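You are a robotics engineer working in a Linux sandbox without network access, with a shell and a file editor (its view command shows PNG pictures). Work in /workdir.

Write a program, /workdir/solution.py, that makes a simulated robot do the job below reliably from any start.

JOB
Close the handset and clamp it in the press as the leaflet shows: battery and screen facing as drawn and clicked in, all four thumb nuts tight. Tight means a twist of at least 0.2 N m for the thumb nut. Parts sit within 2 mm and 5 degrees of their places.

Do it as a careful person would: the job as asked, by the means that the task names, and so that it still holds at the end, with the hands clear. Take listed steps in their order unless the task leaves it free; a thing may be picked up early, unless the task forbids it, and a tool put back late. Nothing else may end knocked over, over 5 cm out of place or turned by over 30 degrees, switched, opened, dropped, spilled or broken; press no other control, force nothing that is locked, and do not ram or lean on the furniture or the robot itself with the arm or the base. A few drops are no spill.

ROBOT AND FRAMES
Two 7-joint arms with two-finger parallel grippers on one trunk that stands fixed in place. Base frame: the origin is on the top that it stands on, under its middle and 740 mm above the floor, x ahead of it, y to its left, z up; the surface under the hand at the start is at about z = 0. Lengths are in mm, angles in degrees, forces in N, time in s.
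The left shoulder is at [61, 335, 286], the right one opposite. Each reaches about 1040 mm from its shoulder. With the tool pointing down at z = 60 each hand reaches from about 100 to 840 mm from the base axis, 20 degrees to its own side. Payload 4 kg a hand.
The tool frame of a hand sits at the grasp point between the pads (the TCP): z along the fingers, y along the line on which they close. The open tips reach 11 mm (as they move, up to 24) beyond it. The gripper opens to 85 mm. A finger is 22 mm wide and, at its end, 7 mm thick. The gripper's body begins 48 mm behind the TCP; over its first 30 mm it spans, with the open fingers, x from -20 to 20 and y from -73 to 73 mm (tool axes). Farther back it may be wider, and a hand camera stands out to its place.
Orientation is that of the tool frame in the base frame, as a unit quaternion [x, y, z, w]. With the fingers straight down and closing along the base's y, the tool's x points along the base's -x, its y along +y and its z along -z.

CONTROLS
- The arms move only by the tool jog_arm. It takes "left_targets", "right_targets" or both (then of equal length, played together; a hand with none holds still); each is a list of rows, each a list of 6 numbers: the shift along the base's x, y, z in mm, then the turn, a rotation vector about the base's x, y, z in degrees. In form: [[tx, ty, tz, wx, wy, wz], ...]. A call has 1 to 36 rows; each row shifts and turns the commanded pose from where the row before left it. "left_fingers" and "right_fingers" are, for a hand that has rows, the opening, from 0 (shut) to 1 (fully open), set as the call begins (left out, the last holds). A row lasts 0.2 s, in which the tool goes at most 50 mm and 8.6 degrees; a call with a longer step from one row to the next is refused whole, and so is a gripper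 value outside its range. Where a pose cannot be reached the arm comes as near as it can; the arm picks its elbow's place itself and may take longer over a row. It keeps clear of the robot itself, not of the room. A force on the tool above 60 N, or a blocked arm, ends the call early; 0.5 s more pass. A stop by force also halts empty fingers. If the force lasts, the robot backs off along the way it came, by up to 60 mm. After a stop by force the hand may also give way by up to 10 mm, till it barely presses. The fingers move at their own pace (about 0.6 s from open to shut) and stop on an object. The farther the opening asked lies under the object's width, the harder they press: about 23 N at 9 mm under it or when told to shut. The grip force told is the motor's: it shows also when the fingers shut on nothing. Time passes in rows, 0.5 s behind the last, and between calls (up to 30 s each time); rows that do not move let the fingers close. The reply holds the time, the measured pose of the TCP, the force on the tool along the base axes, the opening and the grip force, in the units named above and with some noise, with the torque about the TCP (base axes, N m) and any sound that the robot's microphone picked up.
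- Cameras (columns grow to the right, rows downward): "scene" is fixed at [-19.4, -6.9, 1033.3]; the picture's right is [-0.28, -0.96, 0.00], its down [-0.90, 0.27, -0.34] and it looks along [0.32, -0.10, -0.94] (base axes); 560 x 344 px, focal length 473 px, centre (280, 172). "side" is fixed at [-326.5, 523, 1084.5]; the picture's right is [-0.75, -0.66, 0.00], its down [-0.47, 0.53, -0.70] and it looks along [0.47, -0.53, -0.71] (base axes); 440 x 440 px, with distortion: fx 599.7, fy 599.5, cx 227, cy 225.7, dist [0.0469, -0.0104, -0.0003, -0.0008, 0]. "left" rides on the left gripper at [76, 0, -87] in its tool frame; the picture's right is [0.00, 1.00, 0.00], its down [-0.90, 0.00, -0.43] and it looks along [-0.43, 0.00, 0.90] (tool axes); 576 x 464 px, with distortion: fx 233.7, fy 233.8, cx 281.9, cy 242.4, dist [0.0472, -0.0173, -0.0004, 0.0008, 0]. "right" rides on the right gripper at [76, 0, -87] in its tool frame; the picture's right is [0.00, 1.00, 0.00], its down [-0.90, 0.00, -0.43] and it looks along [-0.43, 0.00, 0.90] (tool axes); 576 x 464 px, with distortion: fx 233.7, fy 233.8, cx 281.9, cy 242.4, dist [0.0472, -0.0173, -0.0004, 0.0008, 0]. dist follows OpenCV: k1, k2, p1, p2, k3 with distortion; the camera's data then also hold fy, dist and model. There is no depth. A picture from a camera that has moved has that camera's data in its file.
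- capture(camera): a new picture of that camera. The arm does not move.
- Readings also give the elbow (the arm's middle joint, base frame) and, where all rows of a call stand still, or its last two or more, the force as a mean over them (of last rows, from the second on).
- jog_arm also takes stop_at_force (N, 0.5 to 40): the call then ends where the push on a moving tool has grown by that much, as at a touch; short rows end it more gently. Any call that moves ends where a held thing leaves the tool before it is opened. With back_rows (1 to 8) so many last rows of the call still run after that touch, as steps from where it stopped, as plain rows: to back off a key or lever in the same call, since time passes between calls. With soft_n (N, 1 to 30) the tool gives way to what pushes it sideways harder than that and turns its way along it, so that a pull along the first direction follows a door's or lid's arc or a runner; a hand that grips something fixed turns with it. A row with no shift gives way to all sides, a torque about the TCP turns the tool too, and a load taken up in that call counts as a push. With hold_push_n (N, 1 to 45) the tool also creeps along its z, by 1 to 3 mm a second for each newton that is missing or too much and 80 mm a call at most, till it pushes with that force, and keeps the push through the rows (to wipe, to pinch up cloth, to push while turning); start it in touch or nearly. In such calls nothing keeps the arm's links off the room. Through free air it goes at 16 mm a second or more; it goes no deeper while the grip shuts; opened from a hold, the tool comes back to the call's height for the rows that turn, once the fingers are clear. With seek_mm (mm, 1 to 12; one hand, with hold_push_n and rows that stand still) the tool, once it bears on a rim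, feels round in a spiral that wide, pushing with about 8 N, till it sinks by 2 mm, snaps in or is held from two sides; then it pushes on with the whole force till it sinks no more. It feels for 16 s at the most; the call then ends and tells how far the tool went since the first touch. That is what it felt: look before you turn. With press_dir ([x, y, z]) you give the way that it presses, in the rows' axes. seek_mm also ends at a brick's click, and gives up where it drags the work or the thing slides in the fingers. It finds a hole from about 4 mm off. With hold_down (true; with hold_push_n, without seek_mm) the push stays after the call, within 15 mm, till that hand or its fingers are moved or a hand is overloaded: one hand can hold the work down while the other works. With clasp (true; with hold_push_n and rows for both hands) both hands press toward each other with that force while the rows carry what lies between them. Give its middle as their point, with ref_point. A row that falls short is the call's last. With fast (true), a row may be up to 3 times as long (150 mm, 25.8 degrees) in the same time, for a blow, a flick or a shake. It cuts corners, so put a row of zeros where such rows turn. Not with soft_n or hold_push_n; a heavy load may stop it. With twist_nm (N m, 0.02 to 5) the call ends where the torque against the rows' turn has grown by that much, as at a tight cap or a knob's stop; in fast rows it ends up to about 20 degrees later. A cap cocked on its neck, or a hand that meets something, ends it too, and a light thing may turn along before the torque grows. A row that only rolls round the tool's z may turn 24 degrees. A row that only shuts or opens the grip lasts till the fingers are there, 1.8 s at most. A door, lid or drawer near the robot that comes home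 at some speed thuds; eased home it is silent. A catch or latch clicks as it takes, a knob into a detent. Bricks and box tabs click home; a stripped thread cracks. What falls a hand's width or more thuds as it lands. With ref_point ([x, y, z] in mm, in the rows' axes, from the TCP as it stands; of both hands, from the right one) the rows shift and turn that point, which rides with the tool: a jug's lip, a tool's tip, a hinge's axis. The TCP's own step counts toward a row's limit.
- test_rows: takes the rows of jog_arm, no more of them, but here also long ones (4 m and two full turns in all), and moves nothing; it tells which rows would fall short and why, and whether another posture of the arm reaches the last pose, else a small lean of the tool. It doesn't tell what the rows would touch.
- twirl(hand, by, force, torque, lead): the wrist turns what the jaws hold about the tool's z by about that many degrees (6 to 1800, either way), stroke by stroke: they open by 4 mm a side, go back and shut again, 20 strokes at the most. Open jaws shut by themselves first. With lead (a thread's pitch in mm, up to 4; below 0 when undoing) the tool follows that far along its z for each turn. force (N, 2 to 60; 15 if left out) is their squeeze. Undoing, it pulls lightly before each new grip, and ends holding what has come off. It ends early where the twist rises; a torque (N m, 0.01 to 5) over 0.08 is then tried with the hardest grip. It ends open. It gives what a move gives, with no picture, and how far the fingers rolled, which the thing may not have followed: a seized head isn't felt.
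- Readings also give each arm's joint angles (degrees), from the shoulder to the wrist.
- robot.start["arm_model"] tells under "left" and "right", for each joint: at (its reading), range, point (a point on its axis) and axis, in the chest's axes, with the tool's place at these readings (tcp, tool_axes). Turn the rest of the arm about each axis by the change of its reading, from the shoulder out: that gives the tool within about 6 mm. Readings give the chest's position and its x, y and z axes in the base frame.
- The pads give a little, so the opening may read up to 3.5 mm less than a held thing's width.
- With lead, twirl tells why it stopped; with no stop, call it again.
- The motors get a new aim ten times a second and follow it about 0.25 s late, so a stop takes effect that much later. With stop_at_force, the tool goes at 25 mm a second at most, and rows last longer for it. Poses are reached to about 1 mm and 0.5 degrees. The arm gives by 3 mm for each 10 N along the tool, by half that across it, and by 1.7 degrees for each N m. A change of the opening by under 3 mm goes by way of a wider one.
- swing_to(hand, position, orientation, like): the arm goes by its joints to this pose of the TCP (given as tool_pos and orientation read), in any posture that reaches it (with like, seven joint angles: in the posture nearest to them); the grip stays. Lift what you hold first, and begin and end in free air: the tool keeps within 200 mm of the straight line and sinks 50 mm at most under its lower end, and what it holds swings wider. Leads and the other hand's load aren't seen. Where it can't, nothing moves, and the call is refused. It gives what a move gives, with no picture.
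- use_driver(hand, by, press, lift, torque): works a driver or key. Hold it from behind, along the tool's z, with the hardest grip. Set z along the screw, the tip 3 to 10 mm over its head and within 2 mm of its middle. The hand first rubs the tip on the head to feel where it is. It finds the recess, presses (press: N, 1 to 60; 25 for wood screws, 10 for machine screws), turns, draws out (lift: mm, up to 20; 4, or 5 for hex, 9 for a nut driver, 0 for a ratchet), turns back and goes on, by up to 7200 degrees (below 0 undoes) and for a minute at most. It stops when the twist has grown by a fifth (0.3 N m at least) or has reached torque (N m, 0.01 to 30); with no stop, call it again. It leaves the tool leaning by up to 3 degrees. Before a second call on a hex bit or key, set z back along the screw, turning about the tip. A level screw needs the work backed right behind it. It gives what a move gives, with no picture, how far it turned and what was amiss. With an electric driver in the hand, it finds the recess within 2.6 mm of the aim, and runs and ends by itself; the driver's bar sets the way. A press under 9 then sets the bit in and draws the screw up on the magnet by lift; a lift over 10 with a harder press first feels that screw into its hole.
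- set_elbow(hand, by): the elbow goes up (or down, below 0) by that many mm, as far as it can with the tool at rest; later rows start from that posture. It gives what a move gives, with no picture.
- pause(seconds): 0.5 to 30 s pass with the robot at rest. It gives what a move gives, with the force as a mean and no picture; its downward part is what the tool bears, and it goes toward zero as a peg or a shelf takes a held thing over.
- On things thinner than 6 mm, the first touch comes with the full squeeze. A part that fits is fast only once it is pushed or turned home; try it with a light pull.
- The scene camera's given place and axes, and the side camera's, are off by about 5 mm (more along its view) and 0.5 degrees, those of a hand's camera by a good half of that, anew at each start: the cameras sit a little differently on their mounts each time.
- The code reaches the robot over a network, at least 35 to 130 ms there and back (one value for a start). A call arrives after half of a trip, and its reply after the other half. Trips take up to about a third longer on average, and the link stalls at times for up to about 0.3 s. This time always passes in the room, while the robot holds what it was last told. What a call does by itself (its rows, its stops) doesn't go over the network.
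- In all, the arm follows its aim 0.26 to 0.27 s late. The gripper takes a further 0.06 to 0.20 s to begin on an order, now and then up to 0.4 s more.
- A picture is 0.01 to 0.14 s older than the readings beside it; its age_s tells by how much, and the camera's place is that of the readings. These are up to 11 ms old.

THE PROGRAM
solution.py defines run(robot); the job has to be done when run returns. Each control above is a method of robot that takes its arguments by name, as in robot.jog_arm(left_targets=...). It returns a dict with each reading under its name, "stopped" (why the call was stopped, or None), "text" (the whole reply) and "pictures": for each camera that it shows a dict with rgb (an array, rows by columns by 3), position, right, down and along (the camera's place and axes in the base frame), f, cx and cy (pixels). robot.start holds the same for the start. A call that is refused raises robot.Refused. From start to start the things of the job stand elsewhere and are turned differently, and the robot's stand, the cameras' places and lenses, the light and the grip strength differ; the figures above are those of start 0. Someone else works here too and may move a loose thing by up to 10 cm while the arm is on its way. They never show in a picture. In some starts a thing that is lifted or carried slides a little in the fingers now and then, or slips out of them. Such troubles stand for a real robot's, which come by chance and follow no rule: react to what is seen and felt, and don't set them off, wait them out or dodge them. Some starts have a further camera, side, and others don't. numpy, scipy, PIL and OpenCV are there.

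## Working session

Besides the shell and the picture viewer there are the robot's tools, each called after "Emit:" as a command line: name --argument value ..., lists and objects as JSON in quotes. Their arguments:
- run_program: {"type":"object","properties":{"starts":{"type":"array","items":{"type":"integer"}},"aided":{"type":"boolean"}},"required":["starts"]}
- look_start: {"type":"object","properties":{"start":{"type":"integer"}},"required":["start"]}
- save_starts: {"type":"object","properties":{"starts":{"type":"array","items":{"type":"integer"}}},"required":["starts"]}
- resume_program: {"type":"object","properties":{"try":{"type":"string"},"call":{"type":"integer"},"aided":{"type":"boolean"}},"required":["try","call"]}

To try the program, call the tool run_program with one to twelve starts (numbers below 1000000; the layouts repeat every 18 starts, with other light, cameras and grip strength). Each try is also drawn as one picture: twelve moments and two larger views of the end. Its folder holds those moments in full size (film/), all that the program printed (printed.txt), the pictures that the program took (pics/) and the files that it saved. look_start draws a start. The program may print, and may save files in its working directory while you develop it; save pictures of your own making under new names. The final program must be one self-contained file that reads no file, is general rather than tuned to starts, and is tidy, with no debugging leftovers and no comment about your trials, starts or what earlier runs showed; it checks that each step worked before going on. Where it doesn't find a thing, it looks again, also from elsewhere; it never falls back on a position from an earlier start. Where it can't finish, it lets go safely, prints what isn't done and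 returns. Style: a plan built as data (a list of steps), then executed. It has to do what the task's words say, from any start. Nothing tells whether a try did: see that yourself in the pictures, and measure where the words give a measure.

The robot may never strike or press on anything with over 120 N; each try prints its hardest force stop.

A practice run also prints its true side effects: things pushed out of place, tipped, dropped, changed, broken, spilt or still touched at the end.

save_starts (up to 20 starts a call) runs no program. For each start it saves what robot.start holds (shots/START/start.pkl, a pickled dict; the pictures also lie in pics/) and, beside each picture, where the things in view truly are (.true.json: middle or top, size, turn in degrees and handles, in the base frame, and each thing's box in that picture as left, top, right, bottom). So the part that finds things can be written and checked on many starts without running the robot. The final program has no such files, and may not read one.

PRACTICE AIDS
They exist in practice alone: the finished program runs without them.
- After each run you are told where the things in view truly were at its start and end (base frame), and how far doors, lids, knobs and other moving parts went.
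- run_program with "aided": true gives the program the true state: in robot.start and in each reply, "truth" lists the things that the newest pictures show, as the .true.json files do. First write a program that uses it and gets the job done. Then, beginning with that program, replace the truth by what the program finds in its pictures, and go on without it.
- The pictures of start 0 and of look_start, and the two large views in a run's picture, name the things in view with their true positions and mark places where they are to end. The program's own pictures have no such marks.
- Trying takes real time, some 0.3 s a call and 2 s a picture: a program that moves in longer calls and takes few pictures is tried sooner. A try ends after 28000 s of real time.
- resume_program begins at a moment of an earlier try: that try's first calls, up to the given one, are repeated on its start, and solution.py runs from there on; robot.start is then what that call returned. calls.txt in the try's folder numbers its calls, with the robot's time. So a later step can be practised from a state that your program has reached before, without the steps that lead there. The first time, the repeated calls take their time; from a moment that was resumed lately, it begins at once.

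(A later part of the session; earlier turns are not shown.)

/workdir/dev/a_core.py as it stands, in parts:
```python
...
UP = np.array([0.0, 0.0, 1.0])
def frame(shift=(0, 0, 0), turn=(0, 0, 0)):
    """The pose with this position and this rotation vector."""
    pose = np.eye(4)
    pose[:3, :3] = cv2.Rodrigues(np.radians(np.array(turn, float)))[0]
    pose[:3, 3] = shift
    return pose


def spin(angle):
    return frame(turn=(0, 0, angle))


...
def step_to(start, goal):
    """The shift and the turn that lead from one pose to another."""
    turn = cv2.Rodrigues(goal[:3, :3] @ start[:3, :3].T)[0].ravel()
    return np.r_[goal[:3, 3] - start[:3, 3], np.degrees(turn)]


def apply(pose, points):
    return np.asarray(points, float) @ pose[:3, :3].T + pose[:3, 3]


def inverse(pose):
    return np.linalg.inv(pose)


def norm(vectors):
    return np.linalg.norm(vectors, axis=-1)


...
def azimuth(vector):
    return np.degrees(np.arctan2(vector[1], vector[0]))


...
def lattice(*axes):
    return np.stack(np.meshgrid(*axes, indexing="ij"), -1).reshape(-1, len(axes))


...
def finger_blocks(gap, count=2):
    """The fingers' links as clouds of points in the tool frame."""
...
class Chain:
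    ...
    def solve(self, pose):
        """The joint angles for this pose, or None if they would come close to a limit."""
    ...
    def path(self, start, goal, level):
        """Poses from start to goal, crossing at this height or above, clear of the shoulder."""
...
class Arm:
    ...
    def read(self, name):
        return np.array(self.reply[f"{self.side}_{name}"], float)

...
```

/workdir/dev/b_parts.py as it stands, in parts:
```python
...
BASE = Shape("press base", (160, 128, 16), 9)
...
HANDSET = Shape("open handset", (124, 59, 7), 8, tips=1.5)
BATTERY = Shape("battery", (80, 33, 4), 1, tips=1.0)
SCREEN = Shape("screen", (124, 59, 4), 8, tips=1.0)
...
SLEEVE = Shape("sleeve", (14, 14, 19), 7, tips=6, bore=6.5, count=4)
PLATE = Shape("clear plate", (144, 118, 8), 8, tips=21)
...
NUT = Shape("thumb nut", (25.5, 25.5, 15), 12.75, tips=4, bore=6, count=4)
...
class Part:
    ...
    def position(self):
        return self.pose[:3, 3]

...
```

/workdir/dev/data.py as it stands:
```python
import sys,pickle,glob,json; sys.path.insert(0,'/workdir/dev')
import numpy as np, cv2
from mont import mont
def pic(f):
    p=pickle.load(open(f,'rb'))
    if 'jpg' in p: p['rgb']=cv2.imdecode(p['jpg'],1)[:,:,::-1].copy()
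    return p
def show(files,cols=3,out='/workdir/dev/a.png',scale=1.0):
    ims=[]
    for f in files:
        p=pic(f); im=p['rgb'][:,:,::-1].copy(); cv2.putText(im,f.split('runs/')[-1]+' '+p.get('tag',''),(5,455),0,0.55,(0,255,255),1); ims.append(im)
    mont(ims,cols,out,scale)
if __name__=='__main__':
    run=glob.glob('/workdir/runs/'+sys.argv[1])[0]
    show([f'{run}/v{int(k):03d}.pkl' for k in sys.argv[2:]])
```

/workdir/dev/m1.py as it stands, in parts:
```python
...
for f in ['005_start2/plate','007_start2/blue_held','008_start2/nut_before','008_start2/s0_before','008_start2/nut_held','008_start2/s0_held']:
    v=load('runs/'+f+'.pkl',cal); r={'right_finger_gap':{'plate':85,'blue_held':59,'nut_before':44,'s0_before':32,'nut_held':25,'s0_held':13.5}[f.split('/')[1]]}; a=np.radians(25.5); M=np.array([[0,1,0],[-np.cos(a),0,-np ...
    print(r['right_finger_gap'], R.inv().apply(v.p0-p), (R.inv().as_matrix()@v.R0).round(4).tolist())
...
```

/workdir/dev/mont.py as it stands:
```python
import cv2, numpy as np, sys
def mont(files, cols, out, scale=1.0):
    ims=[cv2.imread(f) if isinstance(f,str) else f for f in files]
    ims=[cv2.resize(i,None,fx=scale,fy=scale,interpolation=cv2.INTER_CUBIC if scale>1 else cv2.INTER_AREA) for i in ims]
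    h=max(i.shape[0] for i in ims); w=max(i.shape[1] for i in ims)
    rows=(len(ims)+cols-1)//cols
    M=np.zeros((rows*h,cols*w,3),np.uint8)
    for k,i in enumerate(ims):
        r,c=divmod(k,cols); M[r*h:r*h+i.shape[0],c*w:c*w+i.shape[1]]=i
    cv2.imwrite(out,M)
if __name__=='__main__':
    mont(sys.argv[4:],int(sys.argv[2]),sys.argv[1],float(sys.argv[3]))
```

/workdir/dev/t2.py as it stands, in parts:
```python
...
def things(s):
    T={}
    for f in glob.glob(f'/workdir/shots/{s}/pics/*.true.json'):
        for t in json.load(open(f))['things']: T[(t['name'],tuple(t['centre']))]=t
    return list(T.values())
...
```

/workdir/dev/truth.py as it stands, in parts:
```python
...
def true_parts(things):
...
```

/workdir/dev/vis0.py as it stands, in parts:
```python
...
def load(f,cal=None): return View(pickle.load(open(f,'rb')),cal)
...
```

View /workdir/dev/a.png

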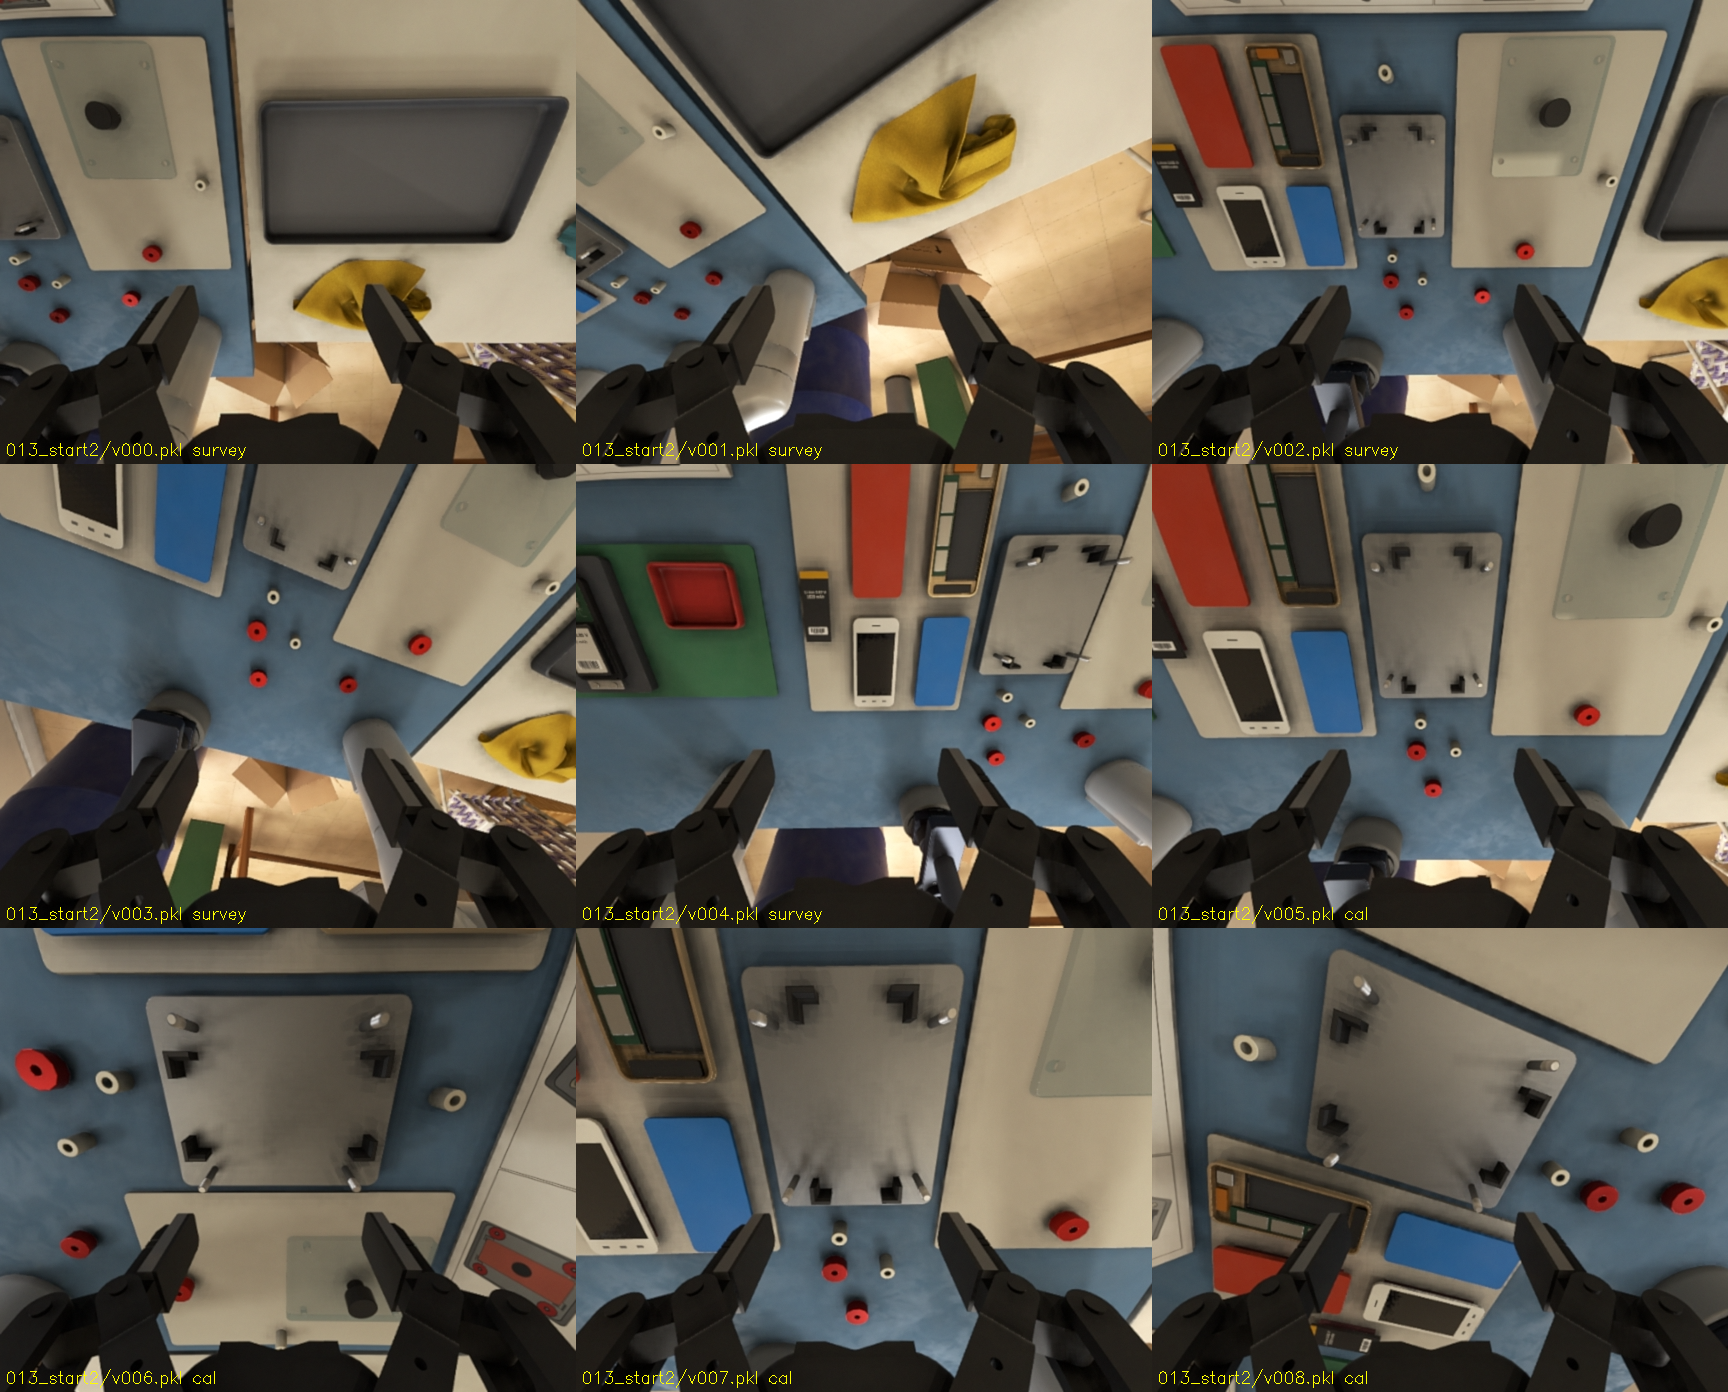

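```bash
cd /workdir; python dev/data.py 012_start0 9 10 11 12 13 14 15 16 17 18 19 20; python - <<'E'
import pickle
for s in ['012_start0','012_start1']:
    for t in pickle.load(open(f'/workdir/runs/{s}/things.pkl','rb')): print({k:v for k,v in t.items() if k not in('box',)})
    break
E
```

```text
{'name': 'press base', 'centre': [345.0, -105.0, 25.0], 'size': [128.0, 160.0, 50.0], 'yaw': -90.0, 'tilt': 0, 'foot_top_z': [0.0, 50.0]}
{'name': 'blue silicone pad', 'centre': [278.0, 20.0, 16.0], 'size': [59.0, 124.0, 4.0], 'yaw': -87.0, 'tilt': 0, 'foot_top_z': [14.0, 18.0]}
{'name': 'red silicone pad', 'centre': [420.0, 118.0, 17.0], 'size': [59.0, 124.0, 5.0], 'yaw': -87.0, 'tilt': 0, 'foot_top_z': [14.0, 19.0]}
{'name': 'open handset', 'centre': [425.0, 28.0, 17.0], 'size': [59.0, 124.0, 7.0], 'yaw': -87.0, 'tilt': 0, 'foot_top_z': [14.0, 21.0]}
{'name': 'press plate', 'centre': [403.0, -300.0, 22.0], 'size': [118.0, 144.0, 34.0], 'yaw': -99.0, 'tilt': 0, 'foot_top_z': [5.0, 39.0]}
{'name': 'stop sleeve', 'centre': [262.0, -195.0, 15.0], 'size': [14.0, 14.0, 19.0], 'yaw': -117.0, 'tilt': 0, 'foot_top_z': [5.0, 24.0]}
{'name': 'stop sleeve', 'centre': [194.0, -283.0, 7.0], 'size': [14.0, 14.0, 19.0], 'yaw': 82.0, 'tilt': 90, 'foot_top_z': [-3.0, 16.0]}
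{'name': 'stop sleeve', 'centre': [286.0, -304.0, 15.0], 'size': [14.0, 14.0, 19.0], 'yaw': 47.0, 'tilt': 0, 'foot_top_z': [5.0, 24.0]}
{'name': 'stop sleeve', 'centre': [447.0, -417.0, 10.0], 'size': [14.0, 14.0, 19.0], 'yaw': -161.0, 'tilt': 0, 'foot_top_z': [0.0, 19.0]}
{'name': 'long battery', 'centre': [342.0, 188.0, 16.0], 'size': [33.0, 80.0, 4.0], 'yaw': -87.0, 'tilt': 0, 'foot_top_z': [14.0, 18.0]}
{'name': 'new screen', 'centre': [273.0, 110.0, 16.0], 'size': [59.0, 124.0, 4.0], 'yaw': -87.0, 'tilt': 0, 'foot_top_z': [14.0, 18.0]}
{'name': 'thumb nut', 'centre': [225.0, -401.0, 13.0], 'size': [26.0, 26.0, 15.0], 'yaw': 144.0, 'tilt': 0, 'foot_top_z': [5.0, 20.0]}
{'name': 'thumb nut', 'centre': [106.0, -137.0, 8.0], 'size': [26.0, 26.0, 15.0], 'yaw': -44.0, 'tilt': 0, 'foot_top_z': [0.0, 15.0]}
{'name': 'thumb nut', 'centre': [169.0, -84.0, 8.0], 'size': [26.0, 26.0, 15.0], 'yaw': 9.0, 'tilt': 0, 'foot_top_z': [0.0, 15.0]}
{'name': 'thumb nut', 'centre': [147.0, -311.0, 8.0], 'size': [26.0, 26.0, 15.0], 'yaw': 63.0, 'tilt': 0, 'foot_top_z': [0.0, 15.0]}
{'name': 'leaflet', 'centre': [614.0, -105.0, 133.0], 'size': [420.0, 193.0, 265.0], 'yaw': -90.0, 'tilt': 0, 'foot_top_z': [0.0, 265.0]}
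{'name': 'grey cloth tray', 'centre': [350.0, -640.0, 15.0], 'size': [350.0, 180.0, 30.0], 'yaw': -90.0, 'tilt': 0, 'foot_top_z': [0.0, 30.0]}
{'name': 'yellow polishing cloth', 'centre': [137.0, -654.0, 14.0], 'corners': [[127.0, -510.0, 8.0], [103.0, -725.0, 17.0], [219.0, -709.0, 30.0], [194.0, -564.0, 4.0]], 'top_z': 43.0, 'own_corners': [[160.0, -639.0, 1.0], [153.0, -743.0, 1.0], [219.0, -709.0, 30.0], [139.0, -511.0, 1.0]], 'lies_open': 0.29}
{'name': 'parts board', 'centre': [353.0, -295.0, 3.0], 'size': [226.0, 296.0, 5.0], 'yaw': -90.0, 'tilt': 0, 'foot_top_z': [0.0, 5.0]}
{'name': 'clamped phone', 'centre': [325.0, 470.0, 19.0], 'size': [104.0, 164.0, 28.0], 'yaw': -90.0, 'tilt': 0, 'foot_top_z': [5.0, 33.0]}
{'name': 'parts board', 'centre': [347.0, 96.0, 7.0], 'size': [230.0, 296.0, 14.0], 'yaw': -87.0, 'tilt': 0, 'foot_top_z': [0.0, 14.0]}
```

View /workdir/dev/a.png

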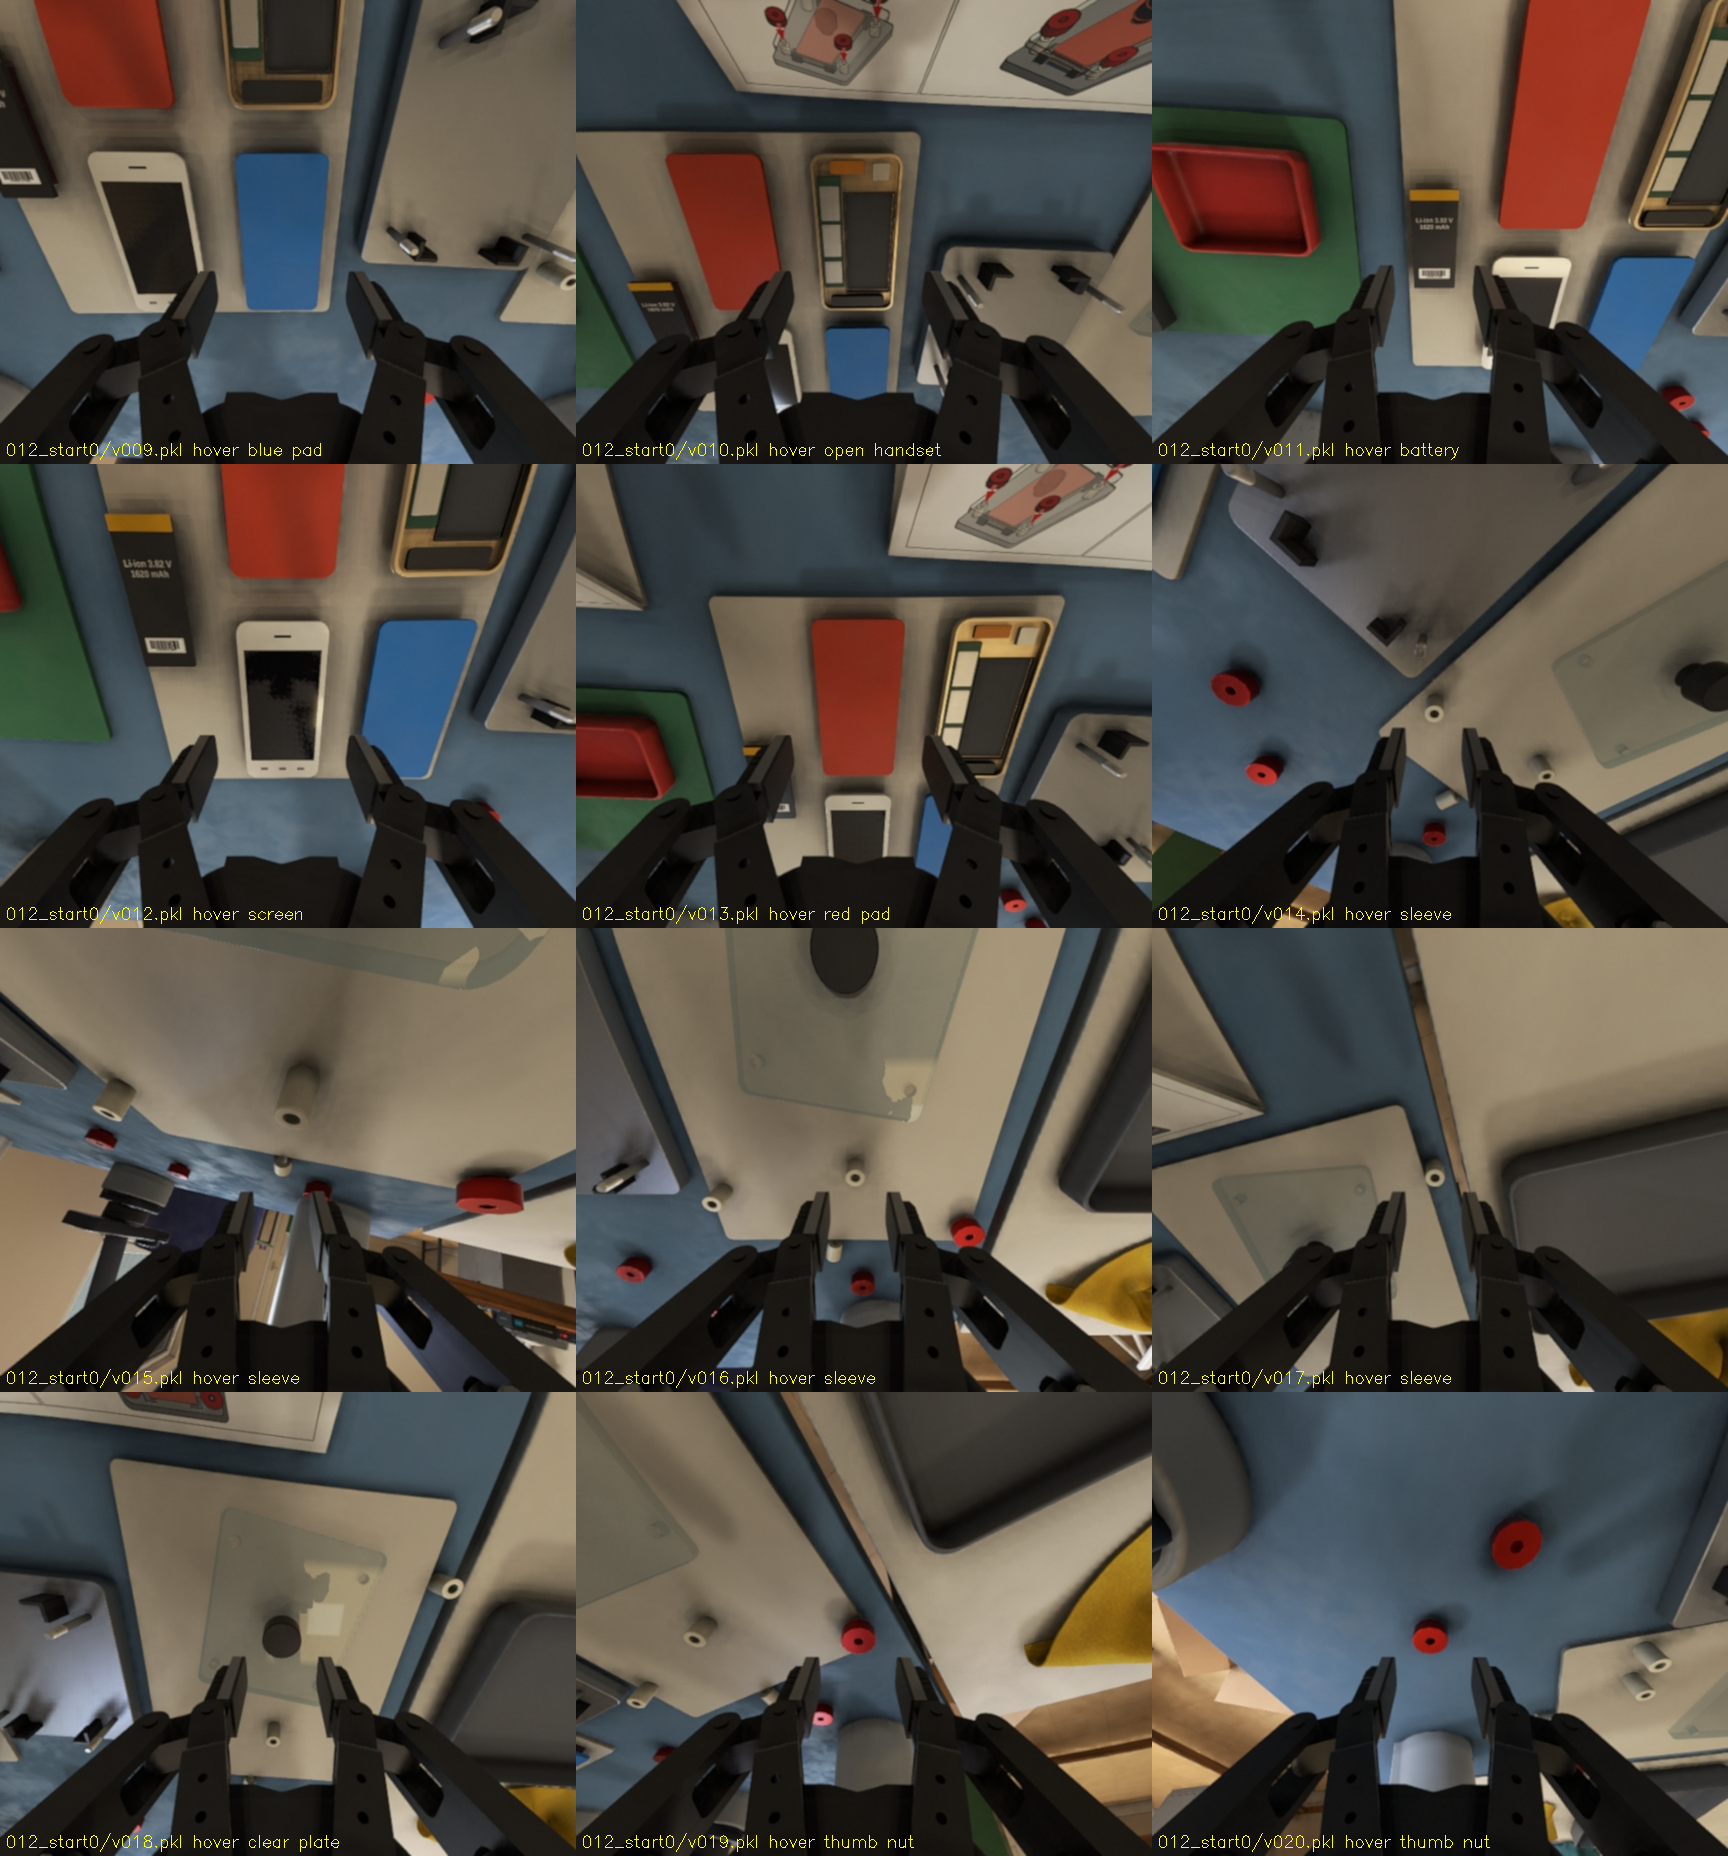

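```bash
cd /workdir; cat > dev/ds.py <<'E'
import sys,pickle,glob,time,os; sys.path.insert(0,'/workdir/dev'); sys.path.insert(0,'/workdir')
import numpy as np, cv2
np.set_printoptions(precision=2, suppress=True, linewidth=220)
cv2.setNumThreads(1)
G={}
for f in ['a_core','b_parts','c_see','truth']:
    if os.path.exists(f'/workdir/dev/{f}.py'): exec(compile(open(f'/workdir/dev/{f}.py').read(),f'/workdir/dev/{f}.py','exec'),globals())
from data import pic
from mont import mont
RUNS={int(r.split('start')[1]):r for r in glob.glob('/workdir/runs/01[23]_start*')}
def tool_of(p):
    T=frame(p['read']['right_tool_pos']); T[:3,:3]=Rotation.from_quat(p['read']['right_orientation']).as_matrix(); return T
def files(s): return sorted(glob.glob(RUNS[s]+'/v*.pkl'))
def truths(s): return true_parts(pickle.load(open(RUNS[s]+'/things.pkl','rb')))
E
python - <<'E'
import sys; sys.path.insert(0,'/workdir/dev')
from ds import *
for s in (0,5,9):
    M=[]
    for f in files(s):
        p=pickle.load(open(f,'rb')); C=frame(p['position']); C[:3,:3]=np.transpose([p['right'],p['down'],p['along']])
        M.append(inverse(tool_of(p))@C)
    S=np.array([step_to(M[0],m) for m in M]); print(M[0][:3,3],S.mean(0),S.std(0),abs(S-S.mean(0)).max(0))
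print({k:v for k,v in p.items() if k not in('jpg','read','truth')})
for s in range(18):
    P=truths(s); b=[p for p in P if p.shape is BASE][0]
    print(s,b.position[:2],' '.join('%s(%d,%d)%s'%(p.shape.name[0]+p.shape.name[-1],*(p.position-b.position)[:2],'' if p.tilt<3 else 't%d'%p.tilt) for p in P if p.shape in(SLEEVE,NUT,PLATE,BATTERY)))
E
```

```text
[ 76.    -0.22 -86.7 ] [ 0.01  0.16 -0.06  0.02 -0.02 -0.05] [0.13 0.24 0.16 0.05 0.04 0.04] [0.33 0.73 0.42 0.11 0.08 0.07]
[ 76.85  -0.29 -86.89] [-0.25  0.21  0.14  0.07 -0.02 -0.03] [0.24 0.32 0.18 0.05 0.04 0.03] [0.51 0.67 0.4  0.11 0.09 0.07]
[ 76.43   0.28 -86.35] [ 0.38 -0.09 -0.04  0.05 -0.08  0.03] [0.25 0.31 0.14 0.05 0.07 0.05] [0.83 0.74 0.3  0.16 0.17 0.11]
{'position': array([106.4,  22.6, 162.1]), 'right': array([0.97, 0.26, 0.01]), 'down': array([ 0.23, -0.87,  0.43]), 'along': array([ 0.12, -0.42, -0.9 ]), 'f': 233.7, 'cx': 281.9, 'cy': 242.4, 'fy': 233.8, 'dist': array([ 0.05, -0.02, -0.  ,  0.  ,  0.  ]), 'model': 'radial', 'age_s': 0.023, 'tag': 'hover thumb nut'}
0 [ 345. -105.] ce(58,-195) se(-83,-90) se(-151,-178)t90 se(-59,-199) se(102,-312) by(-3,293) tt(-120,-296) tt(-239,-32) tt(-176,21) tt(-198,-206)
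1 [ 295. -155.] ce(62,-181) se(-166,-7) se(-74,-248) se(-292,-278) se(-215,-290) by(-85,299) tt(-99,-151) tt(-176,-45) tt(122,-24) tt(69,-310)t4
2 [ 345. -105.] ce(78,-185) se(120,4) se(0,-279) se(-157,-29) se(-114,16) by(8,285) tt(-193,-131) tt(-228,2) tt(-160,23) tt(-105,-188)
3 [ 345. -105.] ce(78,-185) se(-36,-284) se(-151,36) se(-237,-57) se(-190,-128) by(8,285) tt(-209,18) tt(136,-30) tt(-80,-309)t37 tt(-255,-102)
4 [ 345. -105.] ce(78,-185) se(-158,58) se(-127,18) se(-161,-217) se(-231,-286) by(-36,302) tt(-41,-238) tt(-244,-71) tt(-49,-179) tt(-235,-10)
5 [295. -55.] ce(78,-185) se(-197,39) se(113,-30) se(-134,42) se(-100,-218) by(0,291) tt(-274,-161) tt(-186,-63) tt(-186,-184) tt(-43,-198)
6 [ 295. -105.] ce(78,-185) se(-245,53) se(117,-268) se(-136,2) se(32,-282) by(8,285) tt(-186,-96) tt(-212,-27) tt(-102,-132) tt(-177,57)
7 [ 345. -405.] ce(78,-185) se(120,22) se(-196,-210) se(-166,61) se(47,-278) by(-8,296) tt(-259,-283) tt(-123,-268) tt(-52,-155) tt(-168,-54)
8 [345. -55.] ce(25,-151) se(-247,-186) se(22,-274) se(-200,-131) se(-237,-143) by(-9,307) tt(140,-78) tt(-85,-189) tt(135,46) tt(-174,-38)
9 [295. -55.] ce(78,-185) se(142,40) se(137,-83) se(-26,-172) se(-274,-200) by(-20,290) tt(124,-18) tt(-119,-36) tt(-201,-94) tt(-167,3)
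10 [345. -55.] ce(78,-185) se(-77,-159) se(-152,-39) se(-184,-2) se(-41,-205) by(8,285) tt(130,-3) tt(-226,94) tt(-89,-99) tt(8,-281)
11 [ 345. -105.] ce(72,-249) se(-237,-63) se(45,-121) se(-104,-90) se(93,-96) by(-31,293) tt(-134,21) tt(-43,-274) tt(-143,-307)t26 tt(-235,-115)
12 [345. -55.] ce(74,-247) se(-47,-313)t90 se(-120,-224) se(131,-1) se(-34,-136) by(-30,298) tt(-211,-43) tt(-74,-259) tt(-105,-120) tt(-268,-195)
13 [295. -55.] ce(66,-258) se(-190,-109) se(-86,-128) se(-181,-73) se(1,-101) by(8,285) tt(-207,9) tt(-38,-140) tt(-136,-30) tt(-63,-229)
14 [ 345. -105.] ce(44,-195) se(-127,-4) se(-239,-101) se(-247,-33) se(-141,-284) by(3,293) tt(-117,-147) tt(-218,61) tt(-206,-27) tt(-47,-232)
15 [ 345. -205.] ce(64,-231) se(-109,8) se(110,2) se(-88,-206) se(-211,-238) by(-89,292) tt(118,97) tt(-173,-31) tt(-130,-129) tt(-223,-191)
16 [ 345. -405.] ce(73,-243) se(-213,-174) se(106,44) se(-160,-203) se(-202,-31) by(-32,308) tt(-42,-105) tt(-246,-274) tt(-234,-95) tt(-135,-27)
17 [ 345. -105.] ce(66,-270) se(-194,-66) se(-174,-170) se(-191,-233) se(79,-175) by(-7,303) tt(-234,-88) tt(138,-80) tt(-148,-83)t24 tt(-59,-163)
```

```bash
cd /workdir; cat > dev/c_see.py <<'E'
# ---------------------------------------------------------------- pictures

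class Mount:
    """How the hand's camera sits off the place that the robot gives for it."""
    error = np.eye(4)


class View:
    """A picture of the hand's camera."""

    def __init__(self, picture, tool, gap, mount):
        self.image, self.tool, self.mount = np.asarray(picture["rgb"]), tool, mount
        self.given = frame(picture["position"])
        self.given[:3, :3] = np.transpose([picture["right"], picture["down"], picture["along"]])
        self.focal = np.array([picture["f"], picture.get("fy", picture["f"])])
        self.centre = np.array([picture["cx"], picture["cy"]])
        self.lens = picture.get("dist", np.zeros(5))
        self.free = np.zeros(self.image.shape[:2], np.uint8)
        self.free[4:-75, 4:-4] = 1          # the gripper's body fills the lowest rows
        for block in finger_blocks(gap):
            cv2.fillConvexPoly(self.free, cv2.convexHull(self.project(apply(tool, block)).astype(np.int32)), 0)
        self.free = cv2.erode(self.free, np.ones((5, 5), np.uint8))

    @property
    def camera(self):
        return self.given @ self.mount.error

    def project(self, points, camera=None):
        """The columns and rows at which these points show."""
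        seen = apply(inverse(self.camera if camera is None else camera), points)
        flat = np.clip(seen[..., :2] / np.maximum(seen[..., 2:], 1), -1.6, 1.6)
        square = np.minimum((flat ** 2).sum(-1, keepdims=True), 3)
        k1, k2, p1, p2, k3 = self.lens
        radial = 1 + square * (k1 + square * (k2 + square * k3)) + 2 * (flat @ [p2, p1])[..., None]
        return (flat * radial + square * [p2, p1]) * self.focal + self.centre

    def colours(self, pixels):
        grid = np.float32(pixels).reshape(len(pixels), -1, 2)
        return cv2.remap(self.image.astype(np.float32), grid, None, cv2.INTER_CUBIC).reshape(*pixels.shape[:-1], 3)

    def shows(self, pixels):
        columns, rows = np.moveaxis(np.clip(pixels, 0, np.array(self.free.shape[::-1]) - 1).astype(int), -1, 0)
        return self.free[rows, columns] > 0


def outline(size, corner):
    """Points round a rectangle with rounded corners, and their outward normals."""
    points, normals = [], []
    for quarter in range(4):
        turn = spin(90 * quarter)[:3, :3]
        ahead, aside = np.roll(size[:2], quarter) / 2 - corner
        count = int(aside / 2)
        angles = np.radians(np.r_[np.zeros(count), np.arange(7.5, 90, 15) if corner > 2 else []])
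        offsets = np.r_[(np.arange(count) + 0.5) / max(count, 1) * 2 - 1, np.ones(len(angles) - count)] * aside
        outward = np.c_[np.cos(angles), np.sin(angles), 0 * angles]
        points.append((np.c_[0 * angles + ahead, offsets, 0 * angles] + corner * outward) @ turn.T)
        normals.append(outward @ turn.T)
    return np.concatenate(points), np.concatenate(normals)


INLAYS = {SCREEN: [((88.2, 50.6), (-0.4, 0, 2))], HANDSET: [((80.5, 34.5), (-4, -8.5, 0))]}


def edges(shape, eye):
    """The edges that a part shows to an eye in its frame, as points and directions."""
    points, normals = outline(shape.size, shape.corner)
    along, half = np.cross(UP, normals), shape.size[2] / 2
    rays = (eye - points) / norm(eye)
    facing = (rays * normals).sum(1)
    apart = facing * abs(rays[:, 2]) * shape.size[2] > 0.012 * norm(eye)
    found = []
    for side in (1, -1):
        open_face = side * eye[2] > half
        chosen = (facing <= 0) | apart if open_face else facing > 0
        found.append((points[chosen] + side * half * UP, along[chosen]))
        if open_face and shape.bore and abs(eye[2]) > 0.4 * norm(eye):
            found.append((normals[::2] * shape.bore / 2 + side * half * UP, along[::2]))
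    if shape.corner == shape.size[0] / 2 and norm(eye[:2]) > 0.3 * norm(eye):
        reach = np.degrees(np.arccos(min(1, shape.corner / norm(eye[:2]))))
        for angle in azimuth(eye) + np.array([reach, -reach]):
            line = lattice([shape.corner], [0], np.linspace(-0.7, 0.7, 5) * half)
            found.append((apply(spin(angle), line), np.tile(UP, (5, 1))))
    for size, middle in INLAYS.get(shape, []):
        points, normals = outline(size, 2)
        found.append((points + middle, np.cross(UP, normals)))
    return [np.concatenate(each) for each in zip(*found)]


def matches(shape, pose, view, reach):
    """For the part's edge points in view: the nearby edge in the picture, its normal and its contrast."""
    points, directions = edges(shape, apply(inverse(pose), view.camera[:3, 3]))
    pixels = view.project(apply(pose, points))
    along = view.project(apply(pose, points + 0.1 * directions)) - pixels
    along /= np.maximum(norm(along), 1e-9)[:, None]
    across = along[:, ::-1] * [1, -1]
    steps = np.arange(-reach - 1.5, reach + 1.6, 0.5)
    lines = pixels[:, None] + steps[:, None] * across[:, None]
    seen = view.shows(lines).all(1)
    profile = sum(view.colours(lines + offset * along[:, None]) for offset in (-1, 0, 1)) / 3
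    change = norm(profile[:, 2:] - profile[:, :-2])
    before, here, after = change[:, :-2], change[:, 1:-1], change[:, 2:]
    peaks = np.where((here >= before) & (here > after), here, 0)
    places = steps[2:-2] + 0.25 * (before - after) / np.minimum(before - 2 * here + after, -1e-6)
    best = np.arange(len(points)), (np.sqrt(peaks) * np.exp(-0.5 * (steps[2:-2] / reach) ** 2)).argmax(1)
    targets = pixels + np.clip(places[best], -reach - 1, reach + 1)[:, None] * across
    return points[seen], targets[seen], across[seen], np.minimum(peaks[best][seen] / 8, 1)


def fit(shape, pose, views, play, reaches=(5, 3, 2, 1.5), mount_play=(0,) * 6):
    """Move a part's pose, within its play along and about its axes, till its edges meet the pictures'.

    With mount_play the camera's mount is corrected as well.
    """
    spread, values, mount = np.r_[play, mount_play], np.zeros(12), views[0].mount
    free, first = np.flatnonzero(spread), mount.error

    def state(values):
        return pose @ frame(values[:3], values[3:6]), first @ frame(values[6:9], values[9:])

    def misses(values):
        at, error = state(values)
        return np.concatenate([((view.project(apply(at, points), view.given @ error) - targets) * across).sum(1)
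                               for view, (points, targets, across, _) in zip(views, found)])

    for reach in reaches:
        found = [matches(shape, state(values)[0], view, reach) for view in views]
        contrast, miss = np.concatenate([each[3] for each in found]), misses(values)
        rates = np.array([misses(values + 0.01 * np.eye(12)[k]) - miss for k in free]).T * 100
        change = np.zeros(len(free))
        for scale in (reach, reach / 2, reach / 4, reach / 4):
            weights = contrast ** 2 / (1 + ((miss + rates @ change) / scale) ** 2) ** 2
            change = -np.linalg.solve(rates.T * weights @ rates + np.diag(spread[free] ** -2.0),
                                      rates.T * weights @ miss + values[free] / spread[free] ** 2)
        values[free] += change
        mount.error = state(values)[1]
    return state(values)[0]


def support(shape, pose, view):
    """The share of the part's edges in view that the picture bears out, and how many are in view."""
    points, targets, _, contrast = matches(shape, pose, view, 1.5)
    miss = norm(view.project(apply(pose, points)) - targets)
    return (contrast * np.exp(-(miss / 1.2) ** 2)).sum() / max(len(points), 1), len(points)
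E
cat >> dev/ds.py <<'E'
def view(f,mount):
    p=pic(f); v=View(p,tool_of(p),p['read']['right_finger_gap'],mount); v.tag=p['tag']; v.truth=p['truth']; return v
def views(s,cal=True):
    m=Mount()
    if cal: m.error=pickle.load(open('/workdir/dev/cals.pkl','rb'))[s]
    return [view(f,m) for f in files(s)]
def draw(v,items,k=3,half=None,mask=True):
    im=cv2.resize(v.image[:,:,::-1],None,fx=k,fy=k,interpolation=cv2.INTER_CUBIC)
    if mask:
        for c in cv2.findContours(v.free,cv2.RETR_LIST,cv2.CHAIN_APPROX_SIMPLE)[0]: cv2.polylines(im,[c*k+k//2],True,(255,0,255),1)
    for sh,pose in items:
        pts=edges(sh,apply(inverse(pose),v.camera[:3,3]))[0]
        for u in (v.project(apply(pose,pts))+.5)*k-.5: cv2.circle(im,tuple(np.int32(u*8)),9,(0,255,0),-1,cv2.LINE_AA,3)
    if half:
        c=np.clip((v.project(items[0][1][:3,3])*k).astype(int),half,np.array(im.shape[1::-1])-half); im=im[c[1]-half:c[1]+half,c[0]-half:c[0]+half].copy()
    return im
E
cat > dev/p1.py <<'E'
from ds import *
cals={}
for s in range(18):
    V=views(s,False); b=[p for p in truths(s) if p.shape is BASE][0]; t=time.time()
    pose=fit(BASE,b.pose@frame((3,-2,0),(0,0,1)),V[5:6],(10,10,0,0,0,5),(8,5,3))
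    pose=fit(BASE,pose,V[5:9],(10,10,0,0,0,5),(10,8,5,3,2,1.5,1.5),(3,3,3,.5,.5,.5))
    cals[s]=V[0].mount.error
    print(s,step_to(b.pose,pose)[[0,1,5]],step_to(np.eye(4),cals[s]),np.array([support(BASE,pose,v)[0] for v in V[5:9]]),'%.2fs'%(time.time()-t))
pickle.dump(cals,open('cals.pkl','wb'))
E
cd dev; python p1.py
```

```text
0 [-0.22  0.26 -0.08] [-0.42  1.73 -3.97 -0.05  0.08  0.03] [0.98 0.92 0.96 0.96] 0.06s
1 [ 0.69 -0.31  0.05] [ 1.92  0.09  3.88 -0.05 -0.24 -0.19] [0.98 0.85 0.91 0.93] 0.06s
2 [ 0.11 -0.2   0.25] [ 0.55 -1.94 -1.31  0.09  0.27  0.12] [0.98 0.93 0.62 0.92] 0.06s
3 [ 0.21 -0.24  0.33] [ 0.62  1.78  0.9  -0.18 -0.07 -0.03] [0.98 0.94 0.95 0.94] 0.06s
4 [ 0.3  -0.06  0.07] [ 1.24  1.08 -2.2  -0.31  0.04  0.03] [0.99 0.92 0.78 0.94] 0.06s
5 [ 0.78  0.48 -0.04] [ 0.63 -0.27  4.21 -0.09 -0.03  0.05] [0.95 0.93 0.93 0.92] 0.06s
6 [ 0.07 -0.19 -0.04] [-0.88  2.72  0.79 -0.13  0.4   0.2 ] [0.97 0.89 0.95 0.95] 0.06s
7 [ 0.23  0.53 -0.05] [-1.52  3.96  0.55 -0.18 -0.02 -0.01] [0.95 0.94 0.95 0.95] 0.07s
8 [0.8  0.3  0.14] [ 1.73 -0.    0.43 -0.04 -0.24 -0.1 ] [0.98 0.93 0.88 0.94] 0.06s
9 [-0.11 -0.55  0.55] [ 0.6   4.64 -2.79 -0.27  0.23 -0.02] [0.97 0.92 0.9  0.94] 0.06s
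10 [0.64 0.59 0.32] [ 0.56 -0.75 -2.34 -0.04  0.09  0.04] [0.98 0.91 0.93 0.92] 0.06s
11 [0.69 0.28 0.19] [ 1.48  2.53 -5.65 -0.22 -0.1  -0.05] [0.97 0.95 0.95 0.94] 0.06s
12 [ 3.61 -2.35  0.81] [-2.79  3.36 -1.89  0.91  0.38  0.19] [0.65 0.58 0.72 0.48] 0.06s
13 [-0.27  0.17  0.05] [ 1.12 -0.27  2.39 -0.17 -0.02 -0.03] [0.97 0.85 0.94 0.95] 0.06s
14 [-0.24  0.41  0.01] [ 1.63  1.82 -1.36 -0.11  0.26  0.07] [0.96 0.91 0.94 0.92] 0.06s
15 [-0.13  0.61 -0.01] [-1.36 -0.79 -3.44 -0.11 -0.17 -0.01] [0.99 0.92 0.94 0.93] 0.06s
16 [ 0.11 -0.45  0.02] [ 1.24  0.15 -1.59  0.21 -0.26 -0.13] [0.97 0.94 0.94 0.94] 0.06s
17 [ 0.46  0.6  -0.15] [-0.18  4.46 -1.17 -0.11  0.21  0.16] [0.97 0.91 0.93 0.92] 0.06s
```

```bash
cd /workdir/dev; cat > p2.py <<'E'
from ds import *
ims=[]
for s in (12,9):
    V=views(s); b=[p for p in truths(s) if p.shape is BASE][0]
    pose=fit(BASE,b.pose,V[5:9],(10,10,0,0,0,5))
    ims+=[draw(v,[(BASE,pose)],2,330) for v in V[6:9]]
mont(ims,3,'a.png')
E
python p2.py
```

```text
(no output)
```

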